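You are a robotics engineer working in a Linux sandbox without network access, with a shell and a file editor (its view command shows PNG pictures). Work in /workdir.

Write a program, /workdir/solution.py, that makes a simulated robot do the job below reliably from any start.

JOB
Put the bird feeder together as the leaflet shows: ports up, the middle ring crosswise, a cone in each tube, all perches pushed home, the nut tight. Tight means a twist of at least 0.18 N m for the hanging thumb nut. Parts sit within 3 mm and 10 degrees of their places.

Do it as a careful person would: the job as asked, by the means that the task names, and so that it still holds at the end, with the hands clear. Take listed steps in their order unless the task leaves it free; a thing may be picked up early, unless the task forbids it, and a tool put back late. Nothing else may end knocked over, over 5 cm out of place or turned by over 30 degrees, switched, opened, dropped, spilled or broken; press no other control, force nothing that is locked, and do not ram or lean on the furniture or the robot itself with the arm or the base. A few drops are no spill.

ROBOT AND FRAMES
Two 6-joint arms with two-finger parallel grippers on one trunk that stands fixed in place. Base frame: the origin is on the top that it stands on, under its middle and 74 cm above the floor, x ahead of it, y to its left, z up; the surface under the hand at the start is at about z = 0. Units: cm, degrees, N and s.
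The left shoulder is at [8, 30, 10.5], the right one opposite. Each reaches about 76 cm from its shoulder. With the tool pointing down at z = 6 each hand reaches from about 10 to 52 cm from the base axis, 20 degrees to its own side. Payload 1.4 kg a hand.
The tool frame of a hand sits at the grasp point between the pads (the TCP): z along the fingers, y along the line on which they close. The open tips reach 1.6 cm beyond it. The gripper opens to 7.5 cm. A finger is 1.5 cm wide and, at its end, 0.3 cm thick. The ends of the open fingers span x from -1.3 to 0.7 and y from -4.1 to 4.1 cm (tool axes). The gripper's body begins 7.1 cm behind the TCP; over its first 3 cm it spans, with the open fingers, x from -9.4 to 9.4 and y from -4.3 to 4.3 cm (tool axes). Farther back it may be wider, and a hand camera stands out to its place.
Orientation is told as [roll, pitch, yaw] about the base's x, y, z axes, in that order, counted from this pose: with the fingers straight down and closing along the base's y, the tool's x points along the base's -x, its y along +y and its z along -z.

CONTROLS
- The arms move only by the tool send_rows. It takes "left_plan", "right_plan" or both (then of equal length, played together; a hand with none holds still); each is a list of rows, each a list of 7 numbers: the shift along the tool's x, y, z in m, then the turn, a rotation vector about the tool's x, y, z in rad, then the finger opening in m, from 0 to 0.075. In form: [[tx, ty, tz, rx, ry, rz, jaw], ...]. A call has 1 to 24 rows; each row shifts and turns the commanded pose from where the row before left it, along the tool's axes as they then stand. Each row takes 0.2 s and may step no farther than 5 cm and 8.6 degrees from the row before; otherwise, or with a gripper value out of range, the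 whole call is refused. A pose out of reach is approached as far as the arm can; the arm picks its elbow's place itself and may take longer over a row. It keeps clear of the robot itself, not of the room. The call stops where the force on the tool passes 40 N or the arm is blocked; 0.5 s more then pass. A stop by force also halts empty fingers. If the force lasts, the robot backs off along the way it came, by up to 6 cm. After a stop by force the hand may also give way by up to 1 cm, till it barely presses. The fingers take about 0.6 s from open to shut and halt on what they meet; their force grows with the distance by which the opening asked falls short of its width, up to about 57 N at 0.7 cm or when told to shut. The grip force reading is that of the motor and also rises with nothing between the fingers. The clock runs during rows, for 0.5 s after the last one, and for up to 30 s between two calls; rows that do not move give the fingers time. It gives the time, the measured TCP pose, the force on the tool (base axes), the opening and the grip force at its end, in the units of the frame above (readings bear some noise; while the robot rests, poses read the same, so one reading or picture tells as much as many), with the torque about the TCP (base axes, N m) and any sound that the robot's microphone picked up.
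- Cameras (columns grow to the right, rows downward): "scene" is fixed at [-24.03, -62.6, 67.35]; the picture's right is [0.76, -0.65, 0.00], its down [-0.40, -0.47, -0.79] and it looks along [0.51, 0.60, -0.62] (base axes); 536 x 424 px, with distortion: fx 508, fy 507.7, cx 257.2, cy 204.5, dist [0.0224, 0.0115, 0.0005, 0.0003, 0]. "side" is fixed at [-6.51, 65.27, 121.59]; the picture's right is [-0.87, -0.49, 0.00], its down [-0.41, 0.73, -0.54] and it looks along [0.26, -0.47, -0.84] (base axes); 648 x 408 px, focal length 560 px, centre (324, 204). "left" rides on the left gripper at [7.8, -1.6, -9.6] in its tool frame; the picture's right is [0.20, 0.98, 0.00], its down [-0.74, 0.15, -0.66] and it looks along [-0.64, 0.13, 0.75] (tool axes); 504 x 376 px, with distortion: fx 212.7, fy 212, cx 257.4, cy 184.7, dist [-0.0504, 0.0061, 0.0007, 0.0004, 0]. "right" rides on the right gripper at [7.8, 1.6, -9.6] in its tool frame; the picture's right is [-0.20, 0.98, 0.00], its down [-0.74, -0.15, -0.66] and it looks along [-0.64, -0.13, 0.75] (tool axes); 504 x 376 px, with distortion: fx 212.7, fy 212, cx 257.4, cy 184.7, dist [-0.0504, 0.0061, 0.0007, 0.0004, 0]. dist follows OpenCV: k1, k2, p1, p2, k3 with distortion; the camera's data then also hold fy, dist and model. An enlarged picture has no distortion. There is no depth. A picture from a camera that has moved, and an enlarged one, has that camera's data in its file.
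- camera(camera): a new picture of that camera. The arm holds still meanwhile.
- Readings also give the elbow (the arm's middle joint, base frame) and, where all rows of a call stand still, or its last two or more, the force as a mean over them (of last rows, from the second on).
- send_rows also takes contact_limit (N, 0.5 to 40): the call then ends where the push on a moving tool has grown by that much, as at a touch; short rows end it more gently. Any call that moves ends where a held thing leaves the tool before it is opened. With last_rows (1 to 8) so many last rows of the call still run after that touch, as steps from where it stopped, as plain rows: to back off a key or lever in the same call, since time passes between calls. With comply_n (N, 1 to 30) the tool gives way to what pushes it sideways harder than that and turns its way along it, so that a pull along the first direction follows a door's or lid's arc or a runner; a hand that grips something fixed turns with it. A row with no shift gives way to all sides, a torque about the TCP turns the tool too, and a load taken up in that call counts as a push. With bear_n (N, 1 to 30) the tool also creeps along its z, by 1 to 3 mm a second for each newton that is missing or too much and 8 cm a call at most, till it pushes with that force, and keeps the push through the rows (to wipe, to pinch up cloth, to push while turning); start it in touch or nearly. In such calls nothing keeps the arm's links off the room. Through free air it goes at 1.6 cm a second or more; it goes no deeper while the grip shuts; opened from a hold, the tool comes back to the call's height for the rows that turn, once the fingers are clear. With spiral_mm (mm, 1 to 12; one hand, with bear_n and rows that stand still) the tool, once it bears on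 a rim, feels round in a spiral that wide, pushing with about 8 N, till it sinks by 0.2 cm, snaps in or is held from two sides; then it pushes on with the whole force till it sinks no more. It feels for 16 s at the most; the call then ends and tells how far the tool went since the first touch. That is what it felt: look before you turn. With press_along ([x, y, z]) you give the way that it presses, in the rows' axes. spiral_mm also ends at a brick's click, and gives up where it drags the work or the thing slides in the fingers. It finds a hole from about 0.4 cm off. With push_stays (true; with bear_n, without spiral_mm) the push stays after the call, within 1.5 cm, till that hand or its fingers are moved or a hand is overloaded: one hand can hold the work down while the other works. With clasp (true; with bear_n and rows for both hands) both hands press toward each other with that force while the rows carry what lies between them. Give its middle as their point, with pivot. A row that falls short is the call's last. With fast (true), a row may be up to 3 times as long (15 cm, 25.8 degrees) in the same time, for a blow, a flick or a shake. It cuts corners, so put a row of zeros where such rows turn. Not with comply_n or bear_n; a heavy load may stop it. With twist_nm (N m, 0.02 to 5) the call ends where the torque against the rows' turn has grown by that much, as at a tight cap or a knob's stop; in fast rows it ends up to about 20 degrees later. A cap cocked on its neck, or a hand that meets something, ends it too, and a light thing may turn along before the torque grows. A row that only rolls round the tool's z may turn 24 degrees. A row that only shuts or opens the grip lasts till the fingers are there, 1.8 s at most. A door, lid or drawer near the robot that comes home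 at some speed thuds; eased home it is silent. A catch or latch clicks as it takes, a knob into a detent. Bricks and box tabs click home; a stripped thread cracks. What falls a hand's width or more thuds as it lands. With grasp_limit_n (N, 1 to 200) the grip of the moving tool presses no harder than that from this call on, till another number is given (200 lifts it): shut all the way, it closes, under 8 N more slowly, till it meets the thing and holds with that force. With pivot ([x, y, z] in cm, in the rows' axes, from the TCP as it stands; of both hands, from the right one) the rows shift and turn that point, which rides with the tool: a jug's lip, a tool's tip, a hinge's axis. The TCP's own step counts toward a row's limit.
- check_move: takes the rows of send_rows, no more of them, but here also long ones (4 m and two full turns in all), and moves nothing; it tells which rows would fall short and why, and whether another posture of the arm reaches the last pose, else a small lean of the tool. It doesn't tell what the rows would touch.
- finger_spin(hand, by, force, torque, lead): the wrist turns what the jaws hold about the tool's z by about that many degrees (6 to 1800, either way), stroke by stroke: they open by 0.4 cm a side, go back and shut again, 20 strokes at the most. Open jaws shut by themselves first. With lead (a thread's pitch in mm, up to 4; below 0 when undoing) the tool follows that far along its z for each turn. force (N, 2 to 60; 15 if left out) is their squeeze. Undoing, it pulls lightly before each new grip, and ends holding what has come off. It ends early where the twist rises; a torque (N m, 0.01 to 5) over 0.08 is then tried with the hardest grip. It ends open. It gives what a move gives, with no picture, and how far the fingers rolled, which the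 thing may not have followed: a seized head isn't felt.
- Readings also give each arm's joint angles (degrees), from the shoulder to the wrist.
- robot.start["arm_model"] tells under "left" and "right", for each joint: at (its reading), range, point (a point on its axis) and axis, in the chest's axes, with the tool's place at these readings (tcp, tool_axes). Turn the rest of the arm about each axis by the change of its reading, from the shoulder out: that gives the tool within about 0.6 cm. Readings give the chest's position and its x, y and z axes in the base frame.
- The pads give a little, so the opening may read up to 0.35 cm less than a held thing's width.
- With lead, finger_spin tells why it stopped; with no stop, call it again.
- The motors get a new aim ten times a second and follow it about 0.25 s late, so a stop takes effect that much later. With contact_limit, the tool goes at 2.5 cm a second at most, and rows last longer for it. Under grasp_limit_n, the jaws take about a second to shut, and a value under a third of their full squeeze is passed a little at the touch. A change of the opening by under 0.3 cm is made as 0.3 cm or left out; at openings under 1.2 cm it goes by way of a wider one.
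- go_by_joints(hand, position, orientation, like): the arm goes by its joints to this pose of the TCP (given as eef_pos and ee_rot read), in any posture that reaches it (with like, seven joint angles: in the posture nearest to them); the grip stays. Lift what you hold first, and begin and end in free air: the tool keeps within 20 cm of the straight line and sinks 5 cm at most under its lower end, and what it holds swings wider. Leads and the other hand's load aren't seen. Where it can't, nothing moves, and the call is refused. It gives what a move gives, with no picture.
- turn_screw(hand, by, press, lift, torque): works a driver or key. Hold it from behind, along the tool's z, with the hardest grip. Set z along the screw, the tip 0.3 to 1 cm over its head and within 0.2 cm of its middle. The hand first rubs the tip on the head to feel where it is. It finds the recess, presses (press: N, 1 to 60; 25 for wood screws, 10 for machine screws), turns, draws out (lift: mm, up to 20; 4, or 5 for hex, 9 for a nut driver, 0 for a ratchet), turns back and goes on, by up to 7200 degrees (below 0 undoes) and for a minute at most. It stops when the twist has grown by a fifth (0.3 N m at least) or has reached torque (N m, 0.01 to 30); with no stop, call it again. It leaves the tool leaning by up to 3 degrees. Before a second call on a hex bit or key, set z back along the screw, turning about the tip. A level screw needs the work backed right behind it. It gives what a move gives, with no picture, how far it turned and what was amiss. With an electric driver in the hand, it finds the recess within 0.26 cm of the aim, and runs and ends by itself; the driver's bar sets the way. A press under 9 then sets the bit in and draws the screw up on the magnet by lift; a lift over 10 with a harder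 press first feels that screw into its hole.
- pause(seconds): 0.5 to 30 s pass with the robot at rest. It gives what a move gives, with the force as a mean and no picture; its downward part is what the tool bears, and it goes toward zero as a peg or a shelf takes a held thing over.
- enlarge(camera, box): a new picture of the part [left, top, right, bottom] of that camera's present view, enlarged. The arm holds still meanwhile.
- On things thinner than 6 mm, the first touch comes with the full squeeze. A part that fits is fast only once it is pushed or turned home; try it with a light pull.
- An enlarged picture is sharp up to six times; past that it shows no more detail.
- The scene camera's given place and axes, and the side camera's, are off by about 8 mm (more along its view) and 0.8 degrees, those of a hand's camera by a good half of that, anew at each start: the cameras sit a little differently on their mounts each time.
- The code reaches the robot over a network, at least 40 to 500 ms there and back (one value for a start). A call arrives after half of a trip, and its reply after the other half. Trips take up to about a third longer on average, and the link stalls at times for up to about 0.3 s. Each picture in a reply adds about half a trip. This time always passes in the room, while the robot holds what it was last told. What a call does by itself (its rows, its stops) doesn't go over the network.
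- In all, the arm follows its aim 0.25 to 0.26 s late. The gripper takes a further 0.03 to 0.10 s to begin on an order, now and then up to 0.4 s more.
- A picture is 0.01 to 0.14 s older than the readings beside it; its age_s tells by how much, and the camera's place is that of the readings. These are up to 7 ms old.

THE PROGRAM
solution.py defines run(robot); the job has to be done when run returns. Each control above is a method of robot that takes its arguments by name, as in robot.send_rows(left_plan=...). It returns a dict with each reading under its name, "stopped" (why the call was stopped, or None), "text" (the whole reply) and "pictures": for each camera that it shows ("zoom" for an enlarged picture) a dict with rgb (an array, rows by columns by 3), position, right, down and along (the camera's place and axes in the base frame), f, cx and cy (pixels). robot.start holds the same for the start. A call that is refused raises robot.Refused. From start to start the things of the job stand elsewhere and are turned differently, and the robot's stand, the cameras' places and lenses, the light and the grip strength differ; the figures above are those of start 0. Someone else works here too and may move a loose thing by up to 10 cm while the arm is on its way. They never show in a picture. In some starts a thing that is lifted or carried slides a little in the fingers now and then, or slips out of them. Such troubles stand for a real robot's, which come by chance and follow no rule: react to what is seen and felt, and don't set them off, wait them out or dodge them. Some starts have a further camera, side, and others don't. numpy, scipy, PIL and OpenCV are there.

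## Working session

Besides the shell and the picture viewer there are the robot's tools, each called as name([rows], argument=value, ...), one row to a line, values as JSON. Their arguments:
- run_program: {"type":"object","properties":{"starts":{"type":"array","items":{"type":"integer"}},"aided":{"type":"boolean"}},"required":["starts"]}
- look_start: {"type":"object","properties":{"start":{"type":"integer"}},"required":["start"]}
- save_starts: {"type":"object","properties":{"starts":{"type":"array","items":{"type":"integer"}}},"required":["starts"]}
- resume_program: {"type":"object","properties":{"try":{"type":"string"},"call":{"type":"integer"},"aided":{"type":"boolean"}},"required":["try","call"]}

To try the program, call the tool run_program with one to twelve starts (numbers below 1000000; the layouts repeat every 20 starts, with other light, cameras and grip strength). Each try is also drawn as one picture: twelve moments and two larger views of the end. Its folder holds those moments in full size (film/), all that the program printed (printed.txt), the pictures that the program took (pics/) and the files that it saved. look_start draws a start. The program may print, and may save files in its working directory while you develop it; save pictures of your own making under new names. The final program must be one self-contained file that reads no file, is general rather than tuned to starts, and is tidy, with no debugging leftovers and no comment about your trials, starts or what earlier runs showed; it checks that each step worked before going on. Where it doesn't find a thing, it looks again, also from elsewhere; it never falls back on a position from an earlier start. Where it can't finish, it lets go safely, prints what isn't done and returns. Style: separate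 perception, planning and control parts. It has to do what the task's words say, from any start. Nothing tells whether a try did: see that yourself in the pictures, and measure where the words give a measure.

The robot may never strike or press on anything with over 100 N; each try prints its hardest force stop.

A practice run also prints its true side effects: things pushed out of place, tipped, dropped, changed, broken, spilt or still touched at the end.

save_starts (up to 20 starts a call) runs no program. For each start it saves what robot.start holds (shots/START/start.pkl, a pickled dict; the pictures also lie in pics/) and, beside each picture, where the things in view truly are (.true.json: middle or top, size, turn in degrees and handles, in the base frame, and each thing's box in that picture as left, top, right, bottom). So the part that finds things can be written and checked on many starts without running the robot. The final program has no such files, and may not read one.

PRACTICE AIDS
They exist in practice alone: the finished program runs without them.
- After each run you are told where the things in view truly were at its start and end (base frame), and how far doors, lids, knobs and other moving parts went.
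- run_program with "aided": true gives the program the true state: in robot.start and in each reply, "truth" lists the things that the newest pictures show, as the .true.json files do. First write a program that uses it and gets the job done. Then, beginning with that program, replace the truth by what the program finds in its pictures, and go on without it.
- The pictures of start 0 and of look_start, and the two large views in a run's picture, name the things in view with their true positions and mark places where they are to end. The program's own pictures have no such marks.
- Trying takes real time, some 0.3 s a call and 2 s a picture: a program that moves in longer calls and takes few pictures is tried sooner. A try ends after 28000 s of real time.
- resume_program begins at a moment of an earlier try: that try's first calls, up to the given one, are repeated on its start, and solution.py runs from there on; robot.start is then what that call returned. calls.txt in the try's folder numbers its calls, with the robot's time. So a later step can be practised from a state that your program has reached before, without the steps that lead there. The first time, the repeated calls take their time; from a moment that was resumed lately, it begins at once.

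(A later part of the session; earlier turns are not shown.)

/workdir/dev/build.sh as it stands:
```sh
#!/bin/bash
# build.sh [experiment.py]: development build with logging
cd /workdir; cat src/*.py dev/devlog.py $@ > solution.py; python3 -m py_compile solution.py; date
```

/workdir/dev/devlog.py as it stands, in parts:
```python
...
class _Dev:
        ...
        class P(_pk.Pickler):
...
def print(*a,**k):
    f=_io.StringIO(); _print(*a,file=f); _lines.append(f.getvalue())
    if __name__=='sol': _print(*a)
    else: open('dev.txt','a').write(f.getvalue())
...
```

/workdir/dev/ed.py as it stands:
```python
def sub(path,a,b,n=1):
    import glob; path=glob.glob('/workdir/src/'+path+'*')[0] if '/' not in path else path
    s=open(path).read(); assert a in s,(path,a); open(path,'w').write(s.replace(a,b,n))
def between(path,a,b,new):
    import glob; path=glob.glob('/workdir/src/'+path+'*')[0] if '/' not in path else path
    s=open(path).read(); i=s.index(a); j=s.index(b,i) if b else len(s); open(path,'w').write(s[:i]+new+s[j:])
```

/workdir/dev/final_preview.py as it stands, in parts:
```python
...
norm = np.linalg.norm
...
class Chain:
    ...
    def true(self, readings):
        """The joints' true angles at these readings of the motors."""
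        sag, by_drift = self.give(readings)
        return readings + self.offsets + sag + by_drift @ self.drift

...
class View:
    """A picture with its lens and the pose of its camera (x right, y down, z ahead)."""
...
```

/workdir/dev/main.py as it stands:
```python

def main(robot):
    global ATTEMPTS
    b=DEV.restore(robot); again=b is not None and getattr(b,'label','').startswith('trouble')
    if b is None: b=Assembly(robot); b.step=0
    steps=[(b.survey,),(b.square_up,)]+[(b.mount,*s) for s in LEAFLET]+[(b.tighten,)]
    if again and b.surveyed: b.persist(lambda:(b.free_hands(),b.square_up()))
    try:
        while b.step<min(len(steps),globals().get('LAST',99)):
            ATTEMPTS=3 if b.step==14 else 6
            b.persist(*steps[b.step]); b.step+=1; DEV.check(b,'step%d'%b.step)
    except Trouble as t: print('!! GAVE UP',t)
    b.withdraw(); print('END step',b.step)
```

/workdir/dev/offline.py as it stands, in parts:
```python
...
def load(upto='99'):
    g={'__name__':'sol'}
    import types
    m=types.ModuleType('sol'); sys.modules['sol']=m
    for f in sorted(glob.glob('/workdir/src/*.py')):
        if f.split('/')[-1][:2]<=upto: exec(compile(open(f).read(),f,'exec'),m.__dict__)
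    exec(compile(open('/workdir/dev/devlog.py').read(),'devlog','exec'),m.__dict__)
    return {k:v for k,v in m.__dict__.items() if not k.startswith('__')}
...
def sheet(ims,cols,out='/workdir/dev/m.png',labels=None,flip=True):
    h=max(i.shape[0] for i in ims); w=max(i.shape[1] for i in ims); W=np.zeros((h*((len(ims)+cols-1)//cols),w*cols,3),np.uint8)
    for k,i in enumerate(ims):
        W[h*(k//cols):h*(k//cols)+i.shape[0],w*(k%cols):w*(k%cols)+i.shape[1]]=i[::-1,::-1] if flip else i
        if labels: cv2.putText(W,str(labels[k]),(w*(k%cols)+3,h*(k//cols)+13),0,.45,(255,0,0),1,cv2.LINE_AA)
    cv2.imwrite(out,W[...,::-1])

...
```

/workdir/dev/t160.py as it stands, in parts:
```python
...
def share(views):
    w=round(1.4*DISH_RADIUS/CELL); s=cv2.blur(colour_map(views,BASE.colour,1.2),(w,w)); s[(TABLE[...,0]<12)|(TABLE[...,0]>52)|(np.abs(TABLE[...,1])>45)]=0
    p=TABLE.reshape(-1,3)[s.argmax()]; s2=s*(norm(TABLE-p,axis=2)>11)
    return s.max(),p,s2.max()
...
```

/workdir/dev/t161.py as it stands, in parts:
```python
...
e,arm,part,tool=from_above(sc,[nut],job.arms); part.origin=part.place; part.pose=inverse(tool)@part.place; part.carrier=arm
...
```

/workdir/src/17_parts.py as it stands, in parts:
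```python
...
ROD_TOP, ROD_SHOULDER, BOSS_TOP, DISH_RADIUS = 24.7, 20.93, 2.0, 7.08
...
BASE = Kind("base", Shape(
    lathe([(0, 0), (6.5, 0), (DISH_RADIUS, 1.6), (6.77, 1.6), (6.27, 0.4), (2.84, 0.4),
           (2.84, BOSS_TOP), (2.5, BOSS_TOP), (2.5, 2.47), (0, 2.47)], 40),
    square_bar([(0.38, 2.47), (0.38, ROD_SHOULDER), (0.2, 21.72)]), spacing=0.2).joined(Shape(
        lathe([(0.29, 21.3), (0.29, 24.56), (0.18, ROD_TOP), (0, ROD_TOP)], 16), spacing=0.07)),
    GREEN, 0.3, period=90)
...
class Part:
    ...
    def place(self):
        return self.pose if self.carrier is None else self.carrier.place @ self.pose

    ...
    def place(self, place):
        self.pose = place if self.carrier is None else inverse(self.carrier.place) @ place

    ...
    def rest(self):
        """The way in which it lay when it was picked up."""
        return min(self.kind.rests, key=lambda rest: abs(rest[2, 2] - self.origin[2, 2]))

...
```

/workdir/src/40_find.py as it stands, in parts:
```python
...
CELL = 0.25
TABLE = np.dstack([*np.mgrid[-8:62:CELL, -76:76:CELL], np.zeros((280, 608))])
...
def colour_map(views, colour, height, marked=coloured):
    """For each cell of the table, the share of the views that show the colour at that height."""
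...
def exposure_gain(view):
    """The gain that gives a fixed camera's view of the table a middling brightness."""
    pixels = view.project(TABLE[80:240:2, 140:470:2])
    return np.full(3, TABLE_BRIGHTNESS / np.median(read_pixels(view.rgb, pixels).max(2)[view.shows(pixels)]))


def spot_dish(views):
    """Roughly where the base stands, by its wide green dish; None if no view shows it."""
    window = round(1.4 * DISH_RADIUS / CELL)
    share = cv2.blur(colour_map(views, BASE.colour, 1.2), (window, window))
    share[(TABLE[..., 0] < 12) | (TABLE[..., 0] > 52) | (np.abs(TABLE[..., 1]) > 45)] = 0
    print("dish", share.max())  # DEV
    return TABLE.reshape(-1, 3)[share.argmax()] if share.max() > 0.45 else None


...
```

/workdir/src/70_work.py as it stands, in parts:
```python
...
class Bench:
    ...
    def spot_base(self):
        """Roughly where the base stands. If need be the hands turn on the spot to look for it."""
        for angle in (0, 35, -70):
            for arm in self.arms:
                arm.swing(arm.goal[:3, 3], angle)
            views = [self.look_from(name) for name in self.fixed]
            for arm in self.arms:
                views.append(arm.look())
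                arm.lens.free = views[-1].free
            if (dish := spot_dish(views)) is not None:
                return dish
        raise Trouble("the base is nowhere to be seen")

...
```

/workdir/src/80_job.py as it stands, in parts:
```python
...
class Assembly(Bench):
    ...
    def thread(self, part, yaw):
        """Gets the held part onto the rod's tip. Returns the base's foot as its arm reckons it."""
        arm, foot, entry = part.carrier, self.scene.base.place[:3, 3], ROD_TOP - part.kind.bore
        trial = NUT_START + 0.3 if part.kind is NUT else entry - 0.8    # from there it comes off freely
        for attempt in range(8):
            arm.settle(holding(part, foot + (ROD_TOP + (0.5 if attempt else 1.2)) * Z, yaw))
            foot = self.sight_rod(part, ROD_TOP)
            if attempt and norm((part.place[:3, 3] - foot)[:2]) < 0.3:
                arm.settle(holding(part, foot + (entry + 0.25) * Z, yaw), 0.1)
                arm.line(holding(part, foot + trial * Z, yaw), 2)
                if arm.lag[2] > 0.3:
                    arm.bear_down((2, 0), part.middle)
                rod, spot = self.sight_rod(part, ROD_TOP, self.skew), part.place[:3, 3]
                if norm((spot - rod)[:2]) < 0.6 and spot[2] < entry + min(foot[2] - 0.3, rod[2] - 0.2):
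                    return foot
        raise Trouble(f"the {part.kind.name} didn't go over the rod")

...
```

```bash
cd /workdir; cat src/60_arm.py; grep -c . /dev/null; for r in 041 043; do for f in runs/${r}_start*/dev.txt; do awk -v f=$f '/palm/{p=1;n=0;next} p&&/   rel \[/{n++; if(n<=9) s=s" "$0} /==|!!|stack|jam/{ if(p&&n>6) print f, n; p=0;n=0;s=""}' $f; done; done
```

```text
# ======================================================================================
# Control: the arms
# ======================================================================================

MAX_ROWS = 24
FRICTION_LAG = np.radians([0.1, 0.1, 0.07, 0.25, 0.28, 0.3])
NO_PUSH = np.zeros(3), np.eye(4)
PACE = np.array([40, 40, 35, 30, 25, 25])                       # cm of way that a radian counts for


def eased(count):
    """Fractions of a move that start and end gently."""
    t = np.arange(1, count + 1) / count
    return t if count < 4 else 0.5 * t + 0.25 * (1 - np.cos(np.pi * t))


def take_picture(robot, camera, box):
    """A camera's view, or that box of it enlarged."""
    reply = robot.camera(camera=camera) if box is None else robot.enlarge(camera=camera, box=box)
    DEV.last = reply  # DEV
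    return View(reply["pictures"][camera if box is None else "zoom"])


def play(paths, rest=0, **options):
    """Leads each arm through its true joint angles, then rests; tells if a wanted touch ended it."""
    aims = {arm: arm.aims_for(path, 3 if options.get("fast") else 1) for arm, path in paths.items()}
    count = max(map(len, aims.values())) - 1 + rest
    aims = {arm: poses + poses[-1:] * (count + 1 - len(poses)) for arm, poses in aims.items()}
    lead = next(iter(aims))
    for first in range(0, count, MAX_ROWS):
        legs = {arm: poses[first:first + MAX_ROWS + 1] for arm, poses in aims.items()}
        plans = {arm.name + "_plan": arm.rows_for(leg) for arm, leg in legs.items()}
        try:
            reply = lead.robot.send_rows(**plans, **options)
        except lead.robot.Refused as refusal:
            for arm in legs:
                arm.q_goal = arm.q
            raise Trouble(f"a move was refused: {refusal}") from refusal
        lead.read(reply)
        lead.partner.read(reply)
        stop = reply["stopped"] or ("out of reach" if "out of reach" in reply["text"] else None)
        for arm, leg in legs.items():
            arm.aim = leg[-1]
            if reply["stopped"] or f"{arm.name} hand out of reach" in reply["text"]:
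                arm.halted(leg, reply["text"])
        DEV.move(lead, plans, options, reply)  # DEV
        if stop and "twist_nm" in options and ("torque" in stop or "twist" in stop):
            return True
        for arm in (lead, lead.partner):
            if stop and f"({arm.name} hand): the held thing left" in stop and arm.jaw < OPEN:
                arm.set_jaw(OPEN)
        if stop:
            raise Trouble(f"the {lead.name} arm was stopped: {stop}")
    return False


class Arm:
    """Moves one arm in true poses, by way of what its motors have to read for them."""

    def __init__(self, robot, name):
        start = robot.start
        self.robot, self.name = robot, name
        self.motors = Chain(start["arm_model"][name], start["chest position"])
        self.chain = copy.copy(self.motors)
        self.partner = None
        self.read(start)
        self.aim = self.told            # the commanded pose, as the motors tell poses
        self.home = self.q_goal = self.q
        self.lead = np.zeros(6)         # how far the command runs ahead, against friction
        self.push = NO_PUSH             # the force that it exerts, and where on the tool
        self.jaw = OPEN
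        self.lens = View(start["pictures"][name])
        self.greys = []                 # the colours in which its camera has shown the fingers
        self.camera = self.mount = inverse(self.told) @ self.lens.pose

    def read(self, reply):
        angles = Rotation.from_euler("xyz", reply[self.name + "_ee_rot"], degrees=True)
        self.told = make_pose(angles.as_matrix(), reply[self.name + "_eef_pos"]) @ FINGERS_DOWN
        self.q_told = np.radians(reply[self.name + "_joint angles"])[JOINTS]
        self.q_told = self.joints_for(self.told)
        self.width = reply[self.name + "_gripper_width"]
        self.force = np.array(reply.get(self.name + "_mean force", reply[self.name + "_force"]))
        self.torque = np.array(reply[self.name + "_wrist_torque"])

    def joints_for(self, told):
        q = self.motors.solve(told, self.q_told)
        return self.q_told if q is None else q

    def told_for(self, q):
        return self.motors.forward(self.motors.within_limits(self.motors.readings(q, 5), 0.02))

    @property
    def q(self):
        return self.motors.true(self.q_told)

    @property
    def place(self):
        return self.chain.forward(self.q)

    @property
    def goal(self):
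        return self.chain.forward(self.q_goal)

    @property
    def calibrated(self):
        return self.motors.offsets.any()

    @property
    def foot(self):
        return self.chain.points[0]

    @property
    def opening(self):
        return max(self.width, self.jaw)

    @property
    def lag(self):
        """How far something keeps the hand from its goal."""
        return self.place[:3, 3] - self.goal[:3, 3]

    def grips(self, part):
        return self.jaw == 0 and -0.45 < self.width - part.kind.width < 0.16

    def adopt(self, offsets, camera, drift):
        """Takes on a calibration."""
        readings = self.motors.readings(self.q_goal, 5)
        self.motors.offsets, self.camera, self.motors.drift = offsets, camera, drift
        self.chain, self.q_goal = copy.copy(self.motors), self.motors.true(readings)

    def prospect(self, tool, opening=OPEN):
        """The view, without a picture of its own, that the camera would have from that pose."""
        view = copy.copy(self.lens)
        view.pose, view.blinds = tool @ self.camera, hand_shapes(tool, opening)
        return view

    def look(self, points=None):
        """A picture of the hand's camera, enlarged to frame the points if there are any."""
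        view = take_picture(self.robot, self.name, None if points is None else self.prospect(self.place).frame(points))
        view.q, view.hand, view.width = self.q_told, self.name, self.width
        self.locate(view)
        view.blinds += hand_shapes(self.partner.place, self.partner.width)
        if points is None:
            self.greys.append(view.finger_colour)
        view.gain = FINGER_GREY / np.median(self.greys, axis=0)
        DEV.view(self, view, DEV.last)  # DEV
        return view

    def locate(self, view):
        tool = self.chain.forward(self.motors.true(view.q))
        view.pose, view.blinds = tool @ self.camera, hand_shapes(tool, view.width)

    def aims_for(self, path, stride):
        """The commanded poses, from the present one on, that lead through the joint angles."""
        aims, before, (force, rider) = [self.aim], self.q, self.push
        for q in path:
            share = np.clip((q - before) / np.radians(0.1), -1, 1)
            self.lead = self.lead * (1 - np.abs(share)) + FRICTION_LAG * share
            self.q_goal = before = q
            step = difference(self.told_for(q + self.lead + self.chain.strain(q, force, rider)), aims[-1])
            pieces = int(max(norm(step[:3]) / 4.8, norm(step[3:]) / np.radians(8.3)) / stride) + 1
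            aims += [nudged(aims[-1], step * (k + 1) / pieces) for k in range(pieces)]
        return aims

    def rows_for(self, aims):
        steps = [inverse(a) @ b for a, b in zip(aims, aims[1:])]
        return [np.r_[step[:3, 3] / 100, rotation_vector(step[:3, :3]), self.jaw / 100].round(9).tolist()
                for step in steps]

    def halted(self, leg, text):
        """Finds the commanded pose again after a stop on the way through these aims."""
        self.aim, self.q_goal = self.told, self.q
        self.lead, self.push = np.zeros(6), NO_PUSH
        if "on the row's line" in text:
            line = [nudged(a, t * difference(b, a)) for a, b in zip(leg, leg[1:])
                    for t in np.linspace(0, 1, 20)]
            self.aim = min(line, key=lambda aim: norm(difference(aim, self.told) / doubt(1, 10)))

    def sweep(self, waypoints, speed=22, rest=1):
        """Goes by the joints through the waypoints, at about that many cm a second."""
        path, q = [], self.q_goal
        for goal in waypoints:
            way = np.abs((goal - q) * PACE).max()
            path += [q + (goal - q) * t for t in eased(int(way / (0.2 * speed)) + 1)]
            q = goal
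        return play({self: path}, rest)

    def path_through(self, poses):
        q, path = self.q_goal, []
        for pose in poses:
            solved = self.chain.solve(pose, q)
            q = q if solved is None else solved
            path.append(q)
        return path

    def line(self, goal, speed=8, rest=0, **options):
        """Goes straight to a pose, at about that many cm a second."""
        start, step = self.goal, difference(goal, self.goal)
        count = int(max(norm(step[:3]), 20 * norm(step[3:])) / (0.2 * speed)) + 1
        return play({self: self.path_through(nudged(start, step * t) for t in eased(count))}, rest, **options)

    def swing(self, spot, degrees, speed=35, **options):
        """Goes round the vertical through the spot, at about that many degrees a second."""
        start = shift(-spot) @ self.goal
        poses = [shift(spot) @ turn(Z, degrees * t) @ start for t in eased(int(abs(degrees) / (0.2 * speed)) + 1)]
        return play({self: self.path_through(poses)}, **options)

    def anchor(self):
        """In free air the hand rests near its commanded pose; takes that up anew, and says so, if it doesn't."""
        astray = norm(difference(self.aim, self.told) / doubt(1.5, 3)) > 1
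        if astray:
            print("   ASTRAY", DEV.calls, self.name, difference(self.aim, self.told) / doubt(1, 1))  # DEV
            self.aim, self.q_goal, self.lead = self.told, self.q, np.zeros(6)
        return astray

    def trim(self):
        """After a move through free air: learns from how far the arm has ended off its goal."""
        miss = difference(self.told, self.told_for(self.q_goal))
        if self.anchor():
            return np.inf
        self.aim = nudged(self.aim, miss * np.repeat([0.4, 0.2], 3))
        return norm(miss[:3])

    def settle(self, goal, within=0.15, tries=3):
        """Goes straight to a pose in free air, and again while it ends too far off."""
        free = self.force[2]
        for _ in range(tries):
            self.line(goal, 6)
            if self.force[2] > free + 13 and self.lag[2] > 0.35:
                raise Trouble(f"the {self.name} hand has come down on something")
            if self.trim() < within:
                break

    def touch_down(self, goal):
        """Comes down to a pose in small steps, or till something bears the hand."""
        self.line(shift(0.8 * Z) @ goal, 5)
        free = self.force[2]
        for height in (0.5, 0.25, 0.05, -0.1):
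            self.line(shift(height * Z) @ goal)
            print("   down", height, round(self.force[2] - free, 1), self.lag)  # DEV
            if self.force[2] > free + 6:
                break

    @contextmanager
    def backing_out(self):
        """Takes the hand straight back to where it is now if there is trouble."""
        start = self.goal
        try:
            yield
        except Trouble:
            self.push = self.partner.push = NO_PUSH
            with suppress(Trouble):
                self.line(start, 4)
            raise

    def exert(self, force, point):
        """From the next move on, the hand pushes with that force at that point."""
        self.push = force, shift(transform(inverse(self.goal), point))

    def strength(self, way, point):
        """The most force that it can exert that way at the point, as its command may lead only so far."""
        strain = self.chain.strain(self.q_goal, way, shift(transform(inverse(self.goal), point)))
        lead = difference(self.chain.forward(self.q_goal + strain), self.goal)
        return min(10.5 / norm(lead[:3]), np.radians(22.5) / norm(lead[3:]))

    def bear_down(self, forces, point):
        """Presses down at the point with one of the forces after the other."""
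        for force in forces:
            self.exert(-force * Z, point)
            play({self: [self.q_goal]})

    def set_jaw(self, opening, **options):
        self.jaw = min(OPEN, opening)
        return play({self: []}, 1, **options)
0
runs/041_start178/dev.txt 7
runs/043_start185/dev.txt 7
runs/043_start186/dev.txt 7
runs/043_start187/dev.txt 8
```

```bash
cd /workdir/dev; cat > e45.py <<'E'
from ed import *
sub('17','''        """The way in which it lay when it was picked up."""
        return min(self.kind.rests, key=''','''        """Of the two usual ways to lie, the one that is nearest to how it was picked up."""
        return min(self.kind.rests[:2], key=''')
sub('40','''def spot_dish(views):
    """Roughly where the base stands, by its wide green dish; None if no view shows it."""''','''def spot_dish(views, least=0.45):
    """Roughly where the base stands, by its wide green dish; None if the views show less of it than that share."""''')
sub('40','if share.max() > 0.45 else None','if share.max() > least else None')
sub('70','''        for angle in (0, 35, -70):
            for arm in self.arms:''','''        for angle, least in ((0, 0.45), (35, 0.45), (-70, 0.45), (35, 0.3)):
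            for arm in self.arms:''')
sub('70','spot_dish(views)) is not None:\n                return dish','spot_dish(views, least)) is not None:\n                return dish')
sub('80','if attempt and norm((part.place[:3, 3] - foot)[:2]) < 0.3:','if attempt and norm((part.place[:3, 3] - foot)[:2]) < max(0.3, 0.1 * attempt):')
E
PYTHONPATH=.:$PYTHONPATH python3 e45.py; cd ..; dev/build.sh dev/main.py; cat dev/offline.py | head -60; cd dev; time python3 t161.py 2>&1 | tail -30; grep -h "^dish" ../runs/04[013]_start*/dev.txt | sort -k2 -n | head -12
```

```text
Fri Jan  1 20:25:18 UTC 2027
import glob,pickle,sys,time
def load(upto='99'):
    g={'__name__':'sol'}
    import types
    m=types.ModuleType('sol'); sys.modules['sol']=m
    for f in sorted(glob.glob('/workdir/src/*.py')):
        if f.split('/')[-1][:2]<=upto: exec(compile(open(f).read(),f,'exec'),m.__dict__)
    exec(compile(open('/workdir/dev/devlog.py').read(),'devlog','exec'),m.__dict__)
    return {k:v for k,v in m.__dict__.items() if not k.startswith('__')}
globals().update(load())
np.set_printoptions(precision=2,suppress=True,linewidth=200)
class Obj: pass
def picture(run,ref):
    return cv2.imdecode(np.fromfile(run+'/views.bin',np.uint8,ref[1],offset=ref[0]) if isinstance(ref,tuple) else ref,1)
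class Lazy(View):
    @cached_property
    def rgb(self): return picture(self._run,self._ref)
def lazy(run,d):
    v=Lazy.__new__(Lazy); v.__dict__.update(d); v._ref=v.__dict__.pop('rgb'); v._run=run; v._ridges={}; v.blinds=[]
    return v
def load_run(run):
    if '/' not in run: run=sorted(glob.glob(f'/workdir/runs/{run}*'))[0]
    L=pickle.load(open(run+'/log.pkl','rb')); V=[]
    for d in L['views']:
        v=lazy(run,d); V.append(v)
        for p,w in d.get('hands',[]): v.blinds+=hand_shapes(p,w)
    L['views']=V; A={}
    for d in L['arms']:
        a=Obj(); a.__dict__.update(d)
        for k in('chain','motors'): c=Chain.__new__(Chain); c.__dict__.update(d[k]); setattr(a,k,c)
        A[a.name]=a; DEV.upgrade(a)
    L['arms']=A
    return L
def sheet(ims,cols,out='/workdir/dev/m.png',labels=None,flip=True):
    h=max(i.shape[0] for i in ims); w=max(i.shape[1] for i in ims); W=np.zeros((h*((len(ims)+cols-1)//cols),w*cols,3),np.uint8)
    for k,i in enumerate(ims):
        W[h*(k//cols):h*(k//cols)+i.shape[0],w*(k%cols):w*(k%cols)+i.shape[1]]=i[::-1,::-1] if flip else i
        if labels: cv2.putText(W,str(labels[k]),(w*(k%cols)+3,h*(k//cols)+13),0,.45,(255,0,0),1,cv2.LINE_AA)
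    cv2.imwrite(out,W[...,::-1])

def overlay(view,px,su,scale=1,crop=None):
    im=view.rgb; o=np.zeros(2)
    if crop and len(px):
        c=(px.min(0)+px.max(0))/2; half=max((px.max(0)-px.min(0)).max()/2*1.15,20); o=c-half; scale=crop/(2*half)
        im=cv2.warpAffine(im,np.array([[scale,0,-o[0]*scale],[0,scale,-o[1]*scale]]),(crop,crop),flags=cv2.INTER_CUBIC)
    else: im=cv2.warpAffine(im,np.array([[scale,0,0],[0,scale,0.]]),(int(im.shape[1]*scale),int(im.shape[0]*scale)),flags=cv2.INTER_LINEAR)
    for p,s in zip((px-o)*scale,su): cv2.circle(im,tuple(int(x) for x in p*16),12,(255,255,255) if s>.4 else (255,0,0),-1,cv2.LINE_AA,4)
    return im
def fit_images(rec,V,**k): return [overlay(V[i],px,su,**k) for i,_,px,su in rec['views']]
def rectify(v,T,a,b,ra,rb,o=np.zeros(3),s=50):
    A,B=np.meshgrid(np.arange(ra[0],ra[1],1/s),np.arange(rb[0],rb[1],1/s))
    im=read_pixels(v.rgb,v.project(transform(T,o+A[...,None]*a+B[...,None]*b))); im=np.uint8(255*(im/255.)**.6)
    for k in range(int(np.ceil(ra[0])),int(ra[1])+1):
        for m in range(int(np.ceil(rb[0])),int(rb[1])+1): cv2.circle(im,(int((k-ra[0])*s),int((m-rb[0])*s)),1,(255,0,0) if k and m else (0,255,0),-1)
        cv2.putText(im,str(k),(int((k-ra[0])*s),10),0,.35,(255,0,0),1)
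    for m in range(int(np.ceil(rb[0])),int(rb[1])+1): cv2.putText(im,str(m),(0,int((m-rb[0])*s)),0,.35,(255,0,0),1)
    return im
def load_check(run,call):
    import io,zlib,base64
    L=pickle.load(open(sorted(glob.glob(f'/workdir/runs/{run}*'))[0]+'/log.pkl','rb')); G=sys.modules['sol'].__dict__
  seek nut 0.59/0.61(33.1 17.1 1.89; -0.55)
   lost []
[33.09 17.07  1.92] [ 0.46  0.67 -0.57]
   resting [(55, 125, 0.7, 0.59), (-124, 55, 0.64, 0.18), (55, 125, 0.71, 0.6), (55, 125, 0.7, 0.61)]
2 [33.08 17.02  1.94] 4.4
   resting [(55, 125, 0.73, 0.56), (-125, 55, 0.63, 0.04), (55, 124, 0.75, 0.6), (-44, 62, 0.38, 0.25)]
2 [33.07 17.02  2.05] 4.6
   resting [(54, 125, 0.66, 0.73), (-126, 55, 0.65, 0.11), (54, 124, 0.67, 0.64), (54, 124, 0.66, 0.64)]
2 [33.03 16.93  2.11] 4.2
   resting [(56, 125, 0.71, 0.77), (-124, 55, 0.64, 0.28), (56, 124, 0.71, 0.71), (-125, 56, 0.65, 0.28)]
2 [33.   17.07  2.12] 4.0
   resting [(55, 125, 0.67, 0.63), (-125, 56, 0.61, 0.06), (55, 124, 0.68, 0.61), (55, 124, 0.68, 0.61)]
2 [33.01 16.93  2.07] 3.7
0.9567548252511205
   handiest right 0.0 36
   lying nut [-0.02  0.11 -0.05  0.06 -0.05  0.12] 0.64/0.84
   climb staging_place [0. 0. 0. 0.] [ 34.  22.  22. 300.]
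   climb staging_place [1.35 0.   0.   0.  ] [31. 24. 60.  4.]
[None, array([[ 0.69,  0.72,  0.  ],
       [30.83, 23.22,  1.71]])]
   resting [(27, 90, 0.76, 0.48), (-153, 90, 0.6, 0.07), (27, 90, 0.75, 0.5), (27, 90, 0.74, 0.5)]
   resting [(-159, 90, 0.8, 0.5), (21, 90, 0.56, 0.21), (-159, 91, 0.81, 0.45), (-159, 91, 0.81, 0.48)]
   resting [(-42, 90, 0.7, 0.52), (138, 90, 0.63, 0.05), (-42, 89, 0.67, 0.53), (-42, 90, 0.68, 0.53)]
   resting [(-85, 90, 0.76, 0.53), (95, 90, 0.57, 0.1), (-85, 90, 0.75, 0.55), (-85, 90, 0.76, 0.55)]
dish 0.29823107
dish 0.29920173
dish 0.3005885
dish 0.31854105
dish 0.32016975
dish 0.32096544
dish 0.32912204
dish 0.32926965
dish 0.33049014
dish 0.33159354
dish 0.33281922
dish 0.33445162
real	0m52.013s
user	0m45.089s
sys	0m3.882s
```

```bash
cd /workdir; for d in shots/*; do if [ ! -f $d/pics/000_side.png ]; then echo -n "$(basename $d) "; fi; done; echo; for d in runs/04[013]_start*; do s=$(ls $d/pics 2>/dev/null | grep -c side); echo -n "$(basename $d):$s:$(grep -h '^dish' $d/dev.txt | head -1 | cut -c6-9) "; done; cat dev/drill.py; cat dev/main.py
```

```text
040_start155:0:0.83 040_start156:0:0.90 040_start157:0:0.64 040_start158:0:0.88 040_start159:0:0.90 040_start160:0:0.79 040_start161:0:0.59 040_start162:0:0.60 040_start163:0:0.58 040_start164:0:0.86 040_start165:0:0.70 040_start166:0:0.90 041_start167:4:0.78 041_start168:4:0.85 041_start169:4:0.84 041_start170:4:0.91 041_start171:4:0.61 041_start172:4:0.59 041_start173:4:0.77 041_start174:4:0.92 041_start175:4:0.91 041_start176:4:0.90 041_start177:4:0.64 041_start178:4:0.68 043_start179:4:0.89 043_start180:4:0.71 043_start181:4:0.87 043_start182:4:0.48 043_start183:38:0.31 043_start184:4:0.69 043_start185:4:0.66 043_start186:4:0.82 043_start187:4:0.87 043_start188:4:0.91 043_start189:4:0.85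 043_start190:4:0.85 
# practice only: drop carried parts on purpose and see whether they are found and taken again
_play=play; DEV.fuse=None
def play(paths,rest=0,**o):
    arm=next(iter(paths))
    if DEV.fuse is not None and arm is DEV.dropper and len(paths[arm])>1:
        if len(paths[arm])>DEV.fuse:
            n=min(DEV.fuse+2,20); DEV.fuse=None; rf=arm.rows_for
            arm.rows_for=lambda aims:[r[:6]+[.075 if i>=len(aims)-3 else r[6]] for i,r in enumerate(rf(aims))]
            try: _play({arm:paths[arm][:n]})
            finally: del arm.rows_for
            arm.set_jaw(OPEN); raise Trouble('DROP at %s'%arm.place[:3,3])
        DEV.fuse-=len(paths[arm])
    return _play(paths,rest,**o)
def truths(b):
    T={}
    for n in b.fixed:
        b.look_from(n)
        for t in DEV.truth or []: T[tuple(t['centre'])]=t
    return list(T.values())
def main(robot):
    global ATTEMPTS
    ATTEMPTS=4; b=Assembly(robot); b.persist(b.survey); b.persist(b.square_up); DEV.check(b,'ready')
    rng=np.random.default_rng(int(abs(sum(robot.start['left_joint angles'])*1000+robot.start['right_eef_pos'][0]*7777)))
    seats={k:shift(h*Z)@turn(Z,a) for k,h,a in LEAFLET[::-1]}; sc=b.scene; real_loose=b.loose
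    order=[k for _ in range(3) for k in rng.permutation(np.array([RING,FULL_RING,CONE,TUBE,TUBE,PERCH,PERCH,WASHER,NUT,ROOF],object))]
    results=[]; made=0
    def get(kind):
        if kind in RINGS and kind is not FULL_RING: return b.fetch(b.loose(*RINGS),b.arms),None
        if kind is PERCH: return b.fetch(b.loose(PERCH),b.arms),None
        return b.take_for_rod(kind,seats[kind])
    for kind in order:
        if _time.time()-DEV.t0>5300: break
        if not any(p.kind is (RING if kind is FULL_RING else kind) for p in sc.parts) or (kind is FULL_RING and (made or sum(p.kind is PERCH for p in sc.parts)<3)): continue
        b.__dict__.pop('loose',0); before=truths(b)
        try:
            if kind is FULL_RING: made=1; b.persist(b.ready_ring)
            part,yaw=b.persist(get,kind)
        except Trouble as t: print('!! SKIP',kind.name,t); b.withdraw(); continue
        arm=DEV.dropper=part.carrier; DEV.fuse=int(rng.integers(0,3) if rng.random()<.45 else rng.integers(3,22))
        try:
            if yaw is None:
                for _ in range(200):
                    q=arm.chain.reach(hand_pose(np.array([rng.uniform(15,42),rng.uniform(-25,25),rng.uniform(12,28)]),rng.uniform(-90,90),rng.uniform(0,70)))
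                    if q is not None and Space(arm,sc,partner=[]).clearance(q)>3: break
            else: q=arm.chain.reach(holding(part,sc.base.place[:3,3]+(ROD_TOP+2.5)*Z,yaw))
            b.go(arm,q); DEV.fuse=None; arm.set_jaw(OPEN); print('DROP at end',arm.place[:3,3])
        except Trouble as t: print(t)
        DEV.fuse=None; arm.set_jaw(OPEN); play({arm:[]},6); b.free_hands(); old=list(sc.parts); DEV.check(b,'dropped '+kind.name); c0=DEV.calls
        with suppress(Trouble):
            for a in b.arms: b.go(a,a.home)
        for t in truths(b):
            if all(norm(np.subtract(t['centre'],u['centre']))>.5 for u in before): print('   NOW',t['name'],t['centre'],t['yaw'],t['tilt'])
        def loose(*kinds):
            for _ in range(3):
                ps=[p for p in sc.parts if p.kind in kinds and not p.tumbled and p not in old]
                if ps: return ps
                b.search()
            raise Trouble('UNFOUND')
        b.loose=loose; ok=False
        for attempt in range(4):
            try:
                if attempt: b.free_hands(); b.square_up()
                part,_=get(RING if kind in RINGS else kind) if kind is not FULL_RING or attempt>1 else get(kind); ok=True; break
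            except Trouble as t:
                print('!!',DEV.calls,t); DEV.check(b,'trouble')
                if 'UNFOUND' in str(t): break
        results.append('%s:%d:%s'%(kind.name,c0,attempt if ok else 'FAIL')); print('RESULT',results[-1],DEV.calls-c0)
        try:
            if ok: b.put(part,spare_place(sc,part))
            else: b.withdraw()
        except Trouble as t: print('!! put',t); b.withdraw()
    b.withdraw(); print(' '.join(results))

def main(robot):
    global ATTEMPTS
    b=DEV.restore(robot); again=b is not None and getattr(b,'label','').startswith('trouble')
    if b is None: b=Assembly(robot); b.step=0
    steps=[(b.survey,),(b.square_up,)]+[(b.mount,*s) for s in LEAFLET]+[(b.tighten,)]
    if again and b.surveyed: b.persist(lambda:(b.free_hands(),b.square_up()))
    try:
        while b.step<min(len(steps),globals().get('LAST',99)):
            ATTEMPTS=3 if b.step==14 else 6
            b.persist(*steps[b.step]); b.step+=1; DEV.check(b,'step%d'%b.step)
    except Trouble as t: print('!! GAVE UP',t)
    b.withdraw(); print('END step',b.step)
```

```bash
cd /workdir; grep -c "align side" runs/040_start15[5-8]/dev.txt; cd dev; cat > t162.py <<'E'
from offline import *
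import sol,json
sol.print=lambda *a,**k:None
def share(views):
    w=round(1.4*DISH_RADIUS/CELL); s=cv2.blur(colour_map(views,BASE.colour,1.2),(w,w)); s[(TABLE[...,0]<12)|(TABLE[...,0]>52)|(np.abs(TABLE[...,1])>45)]=0
    p=TABLE.reshape(-1,3)[s.argmax()]; s2=s*(norm(TABLE-p,axis=2)>11)
    return s.max(),p,s2.max()
R=[];ims=[];lab=[]
for d in sorted(glob.glob('/workdir/shots/*'),key=lambda d:int(d.split('/')[-1])%20):
    n=int(d.split('/')[-1]); st=pickle.load(open(d+'/start.pkl','rb')); v=View(st['pictures']['scene']); v.gain=exposure_gain(v)
    T=json.load(open(d+'/pics/000_side.true.json')); T=T if isinstance(T,list) else next(v for v in T.values() if isinstance(v,list))
    base=[t for t in T if 'base' in t['name']]; P=np.array(base[0].get('centre') or base[0].get('middle')) if base else np.zeros(3)
    s,p,s2=share([v]); e=norm((p-P)[:2]); print(n,n%20,P[:2],round(s,2),round(e,1),round(s2,2),'BAD' if e>5 else '')
    if e>5 and len(ims)<6 and n%20 not in [l%20 for l in lab]: ims.append(st['pictures']['scene']['rgb']); lab.append(n)
sheet(ims,3,labels=lab,flip=False)
E
python3 t162.py | awk '{print}' | column -c 200
```

```text
runs/040_start155/dev.txt:2
runs/040_start156/dev.txt:2
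runs/040_start157/dev.txt:2
runs/040_start158/dev.txt:2bash: column: command not found
```

```bash
cd /workdir/dev; python3 t162.py > o1.txt; paste - - - - < o1.txt | cut -c1-220
```

```text
520 0 [31. -3.] 0.38 41.6 0.36 BAD	500 0 [31. -3.] 0.43 3.3 0.28 	540 0 [31. -3.] 0.73 0.8 0.4 	0 0 [31. -3.] 0.81 2.3 0.39 
541 1 [31. -8.] 0.58 1.4 0.34 	521 1 [31. -8.] 0.31 45.2 0.31 BAD	501 1 [31. -8.] 0.85 2.9 0.36 	1 1 [31. -8.] 0.82 4.8 0.36 
522 2 [26. -8.] 0.75 4.9 0.37 	2 2 [26. -8.] 0.89 2.0 0.18 	502 2 [26. -8.] 0.79 1.0 0.26 	542 2 [26. -8.] 0.83 2.0 0.28 
3 3 [26. -3.] 0.88 2.2 0.38 	523 3 [26. -3.] 0.77 2.1 0.35 	543 3 [26. -3.] 0.86 1.0 0.42 	183 3 [26. -3.] 0.75 2.5 0.35 
503 3 [26. -3.] 0.7 2.2 0.32 	544 4 [26. -3.] 0.75 4.6 0.36 	504 4 [26. -3.] 0.84 1.3 0.28 	524 4 [26. -3.] 0.73 3.1 0.32 
4 4 [26. -3.] 0.86 2.8 0.36 	5 5 [26. -3.] 0.83 2.4 0.32 	525 5 [26. -3.] 0.79 0.8 0.31 	545 5 [26. -3.] 0.84 3.5 0.34 
505 5 [26. -3.] 0.77 0.9 0.29 	506 6 [26. -3.] 0.85 1.3 0.34 	6 6 [26. -3.] 0.84 1.3 0.34 	546 6 [26. -3.] 0.8 2.0 0.31 
526 6 [26. -3.] 0.84 3.6 0.32 	507 7 [31. -3.] 0.85 1.0 0.34 	7 7 [31. -3.] 0.86 2.7 0.36 	527 7 [31. -3.] 0.35 40.1 0.34 BAD
547 7 [31. -3.] 0.6 3.8 0.38 	8 8 [26. -3.] 0.87 2.2 0.38 	528 8 [26. -3.] 0.87 0.7 0.37 	548 8 [26. -3.] 0.81 1.2 0.29 
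508 8 [26. -3.] 0.85 1.4 0.32 	549 9 [31. -8.] 0.84 1.3 0.38 	9 9 [31. -8.] 0.9 0.2 0.09 	529 9 [31. -8.] 0.77 1.0 0.32 
509 9 [31. -8.] 0.83 2.8 0.37 	510 10 [26. -3.] 0.56 5.1 0.33 BAD	530 10 [26. -3.] 0.83 3.2 0.33 	550 10 [26. -3.] 0.49 5.3 0.33 BAD
10 10 [26. -3.] 0.79 2.5 0.34 	551 11 [31. -8.] 0.61 0.8 0.27 	11 11 [31. -8.] 0.25 40.0 0.24 BAD	511 11 [31. -8.] 0.37 39.5 0.36 BAD
531 11 [31. -8.] 0.7 2.7 0.36 	552 12 [31. -8.] 0.88 1.1 0.26 	532 12 [31. -8.] 0.74 2.5 0.35 	512 12 [31. -8.] 0.32 39.8 0.31 BAD
12 12 [31. -8.] 0.37 4.6 0.29 	13 13 [31. 22.] 0.86 2.5 0.09 	513 13 [31. 22.] 0.86 2.0 0.07 	553 13 [31. 22.] 0.87 2.4 0.07 
533 13 [31. 22.] 0.88 2.8 0.08 	514 14 [26. -3.] 0.81 2.9 0.36 	554 14 [26. -3.] 0.7 3.5 0.37 	14 14 [26. -3.] 0.35 41.8 0.33 BAD
534 14 [26. -3.] 0.65 2.9 0.29 	555 15 [26. -3.] 0.82 4.7 0.32 	515 15 [26. -3.] 0.45 4.0 0.34 	535 15 [26. -3.] 0.84 3.0 0.34 
15 15 [26. -3.] 0.7 1.2 0.31 	536 16 [31. -3.] 0.82 1.0 0.31 	516 16 [31. -3.] 0.32 38.8 0.31 BAD	556 16 [31. -3.] 0.84 0.4 0.35 
16 16 [31. -3.] 0.85 1.1 0.36 	17 17 [31. -8.] 0.82 0.8 0.36 	537 17 [31. -8.] 0.51 2.3 0.37 	557 17 [31. -8.] 0.29 41.5 0.28 BAD
517 17 [31. -8.] 0.71 3.6 0.36 	538 18 [26. -3.] 0.65 2.1 0.27 	558 18 [26. -3.] 0.34 39.4 0.31 BAD	18 18 [26. -3.] 0.27 41.3 0.26 BAD
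518 18 [26. -3.] 0.7 4.8 0.33 	519 19 [26. -3.] 0.8 1.4 0.33 	539 19 [26. -3.] 0.4 4.9 0.24 	19 19 [26. -3.] 0.86 3.5 0.28 
```

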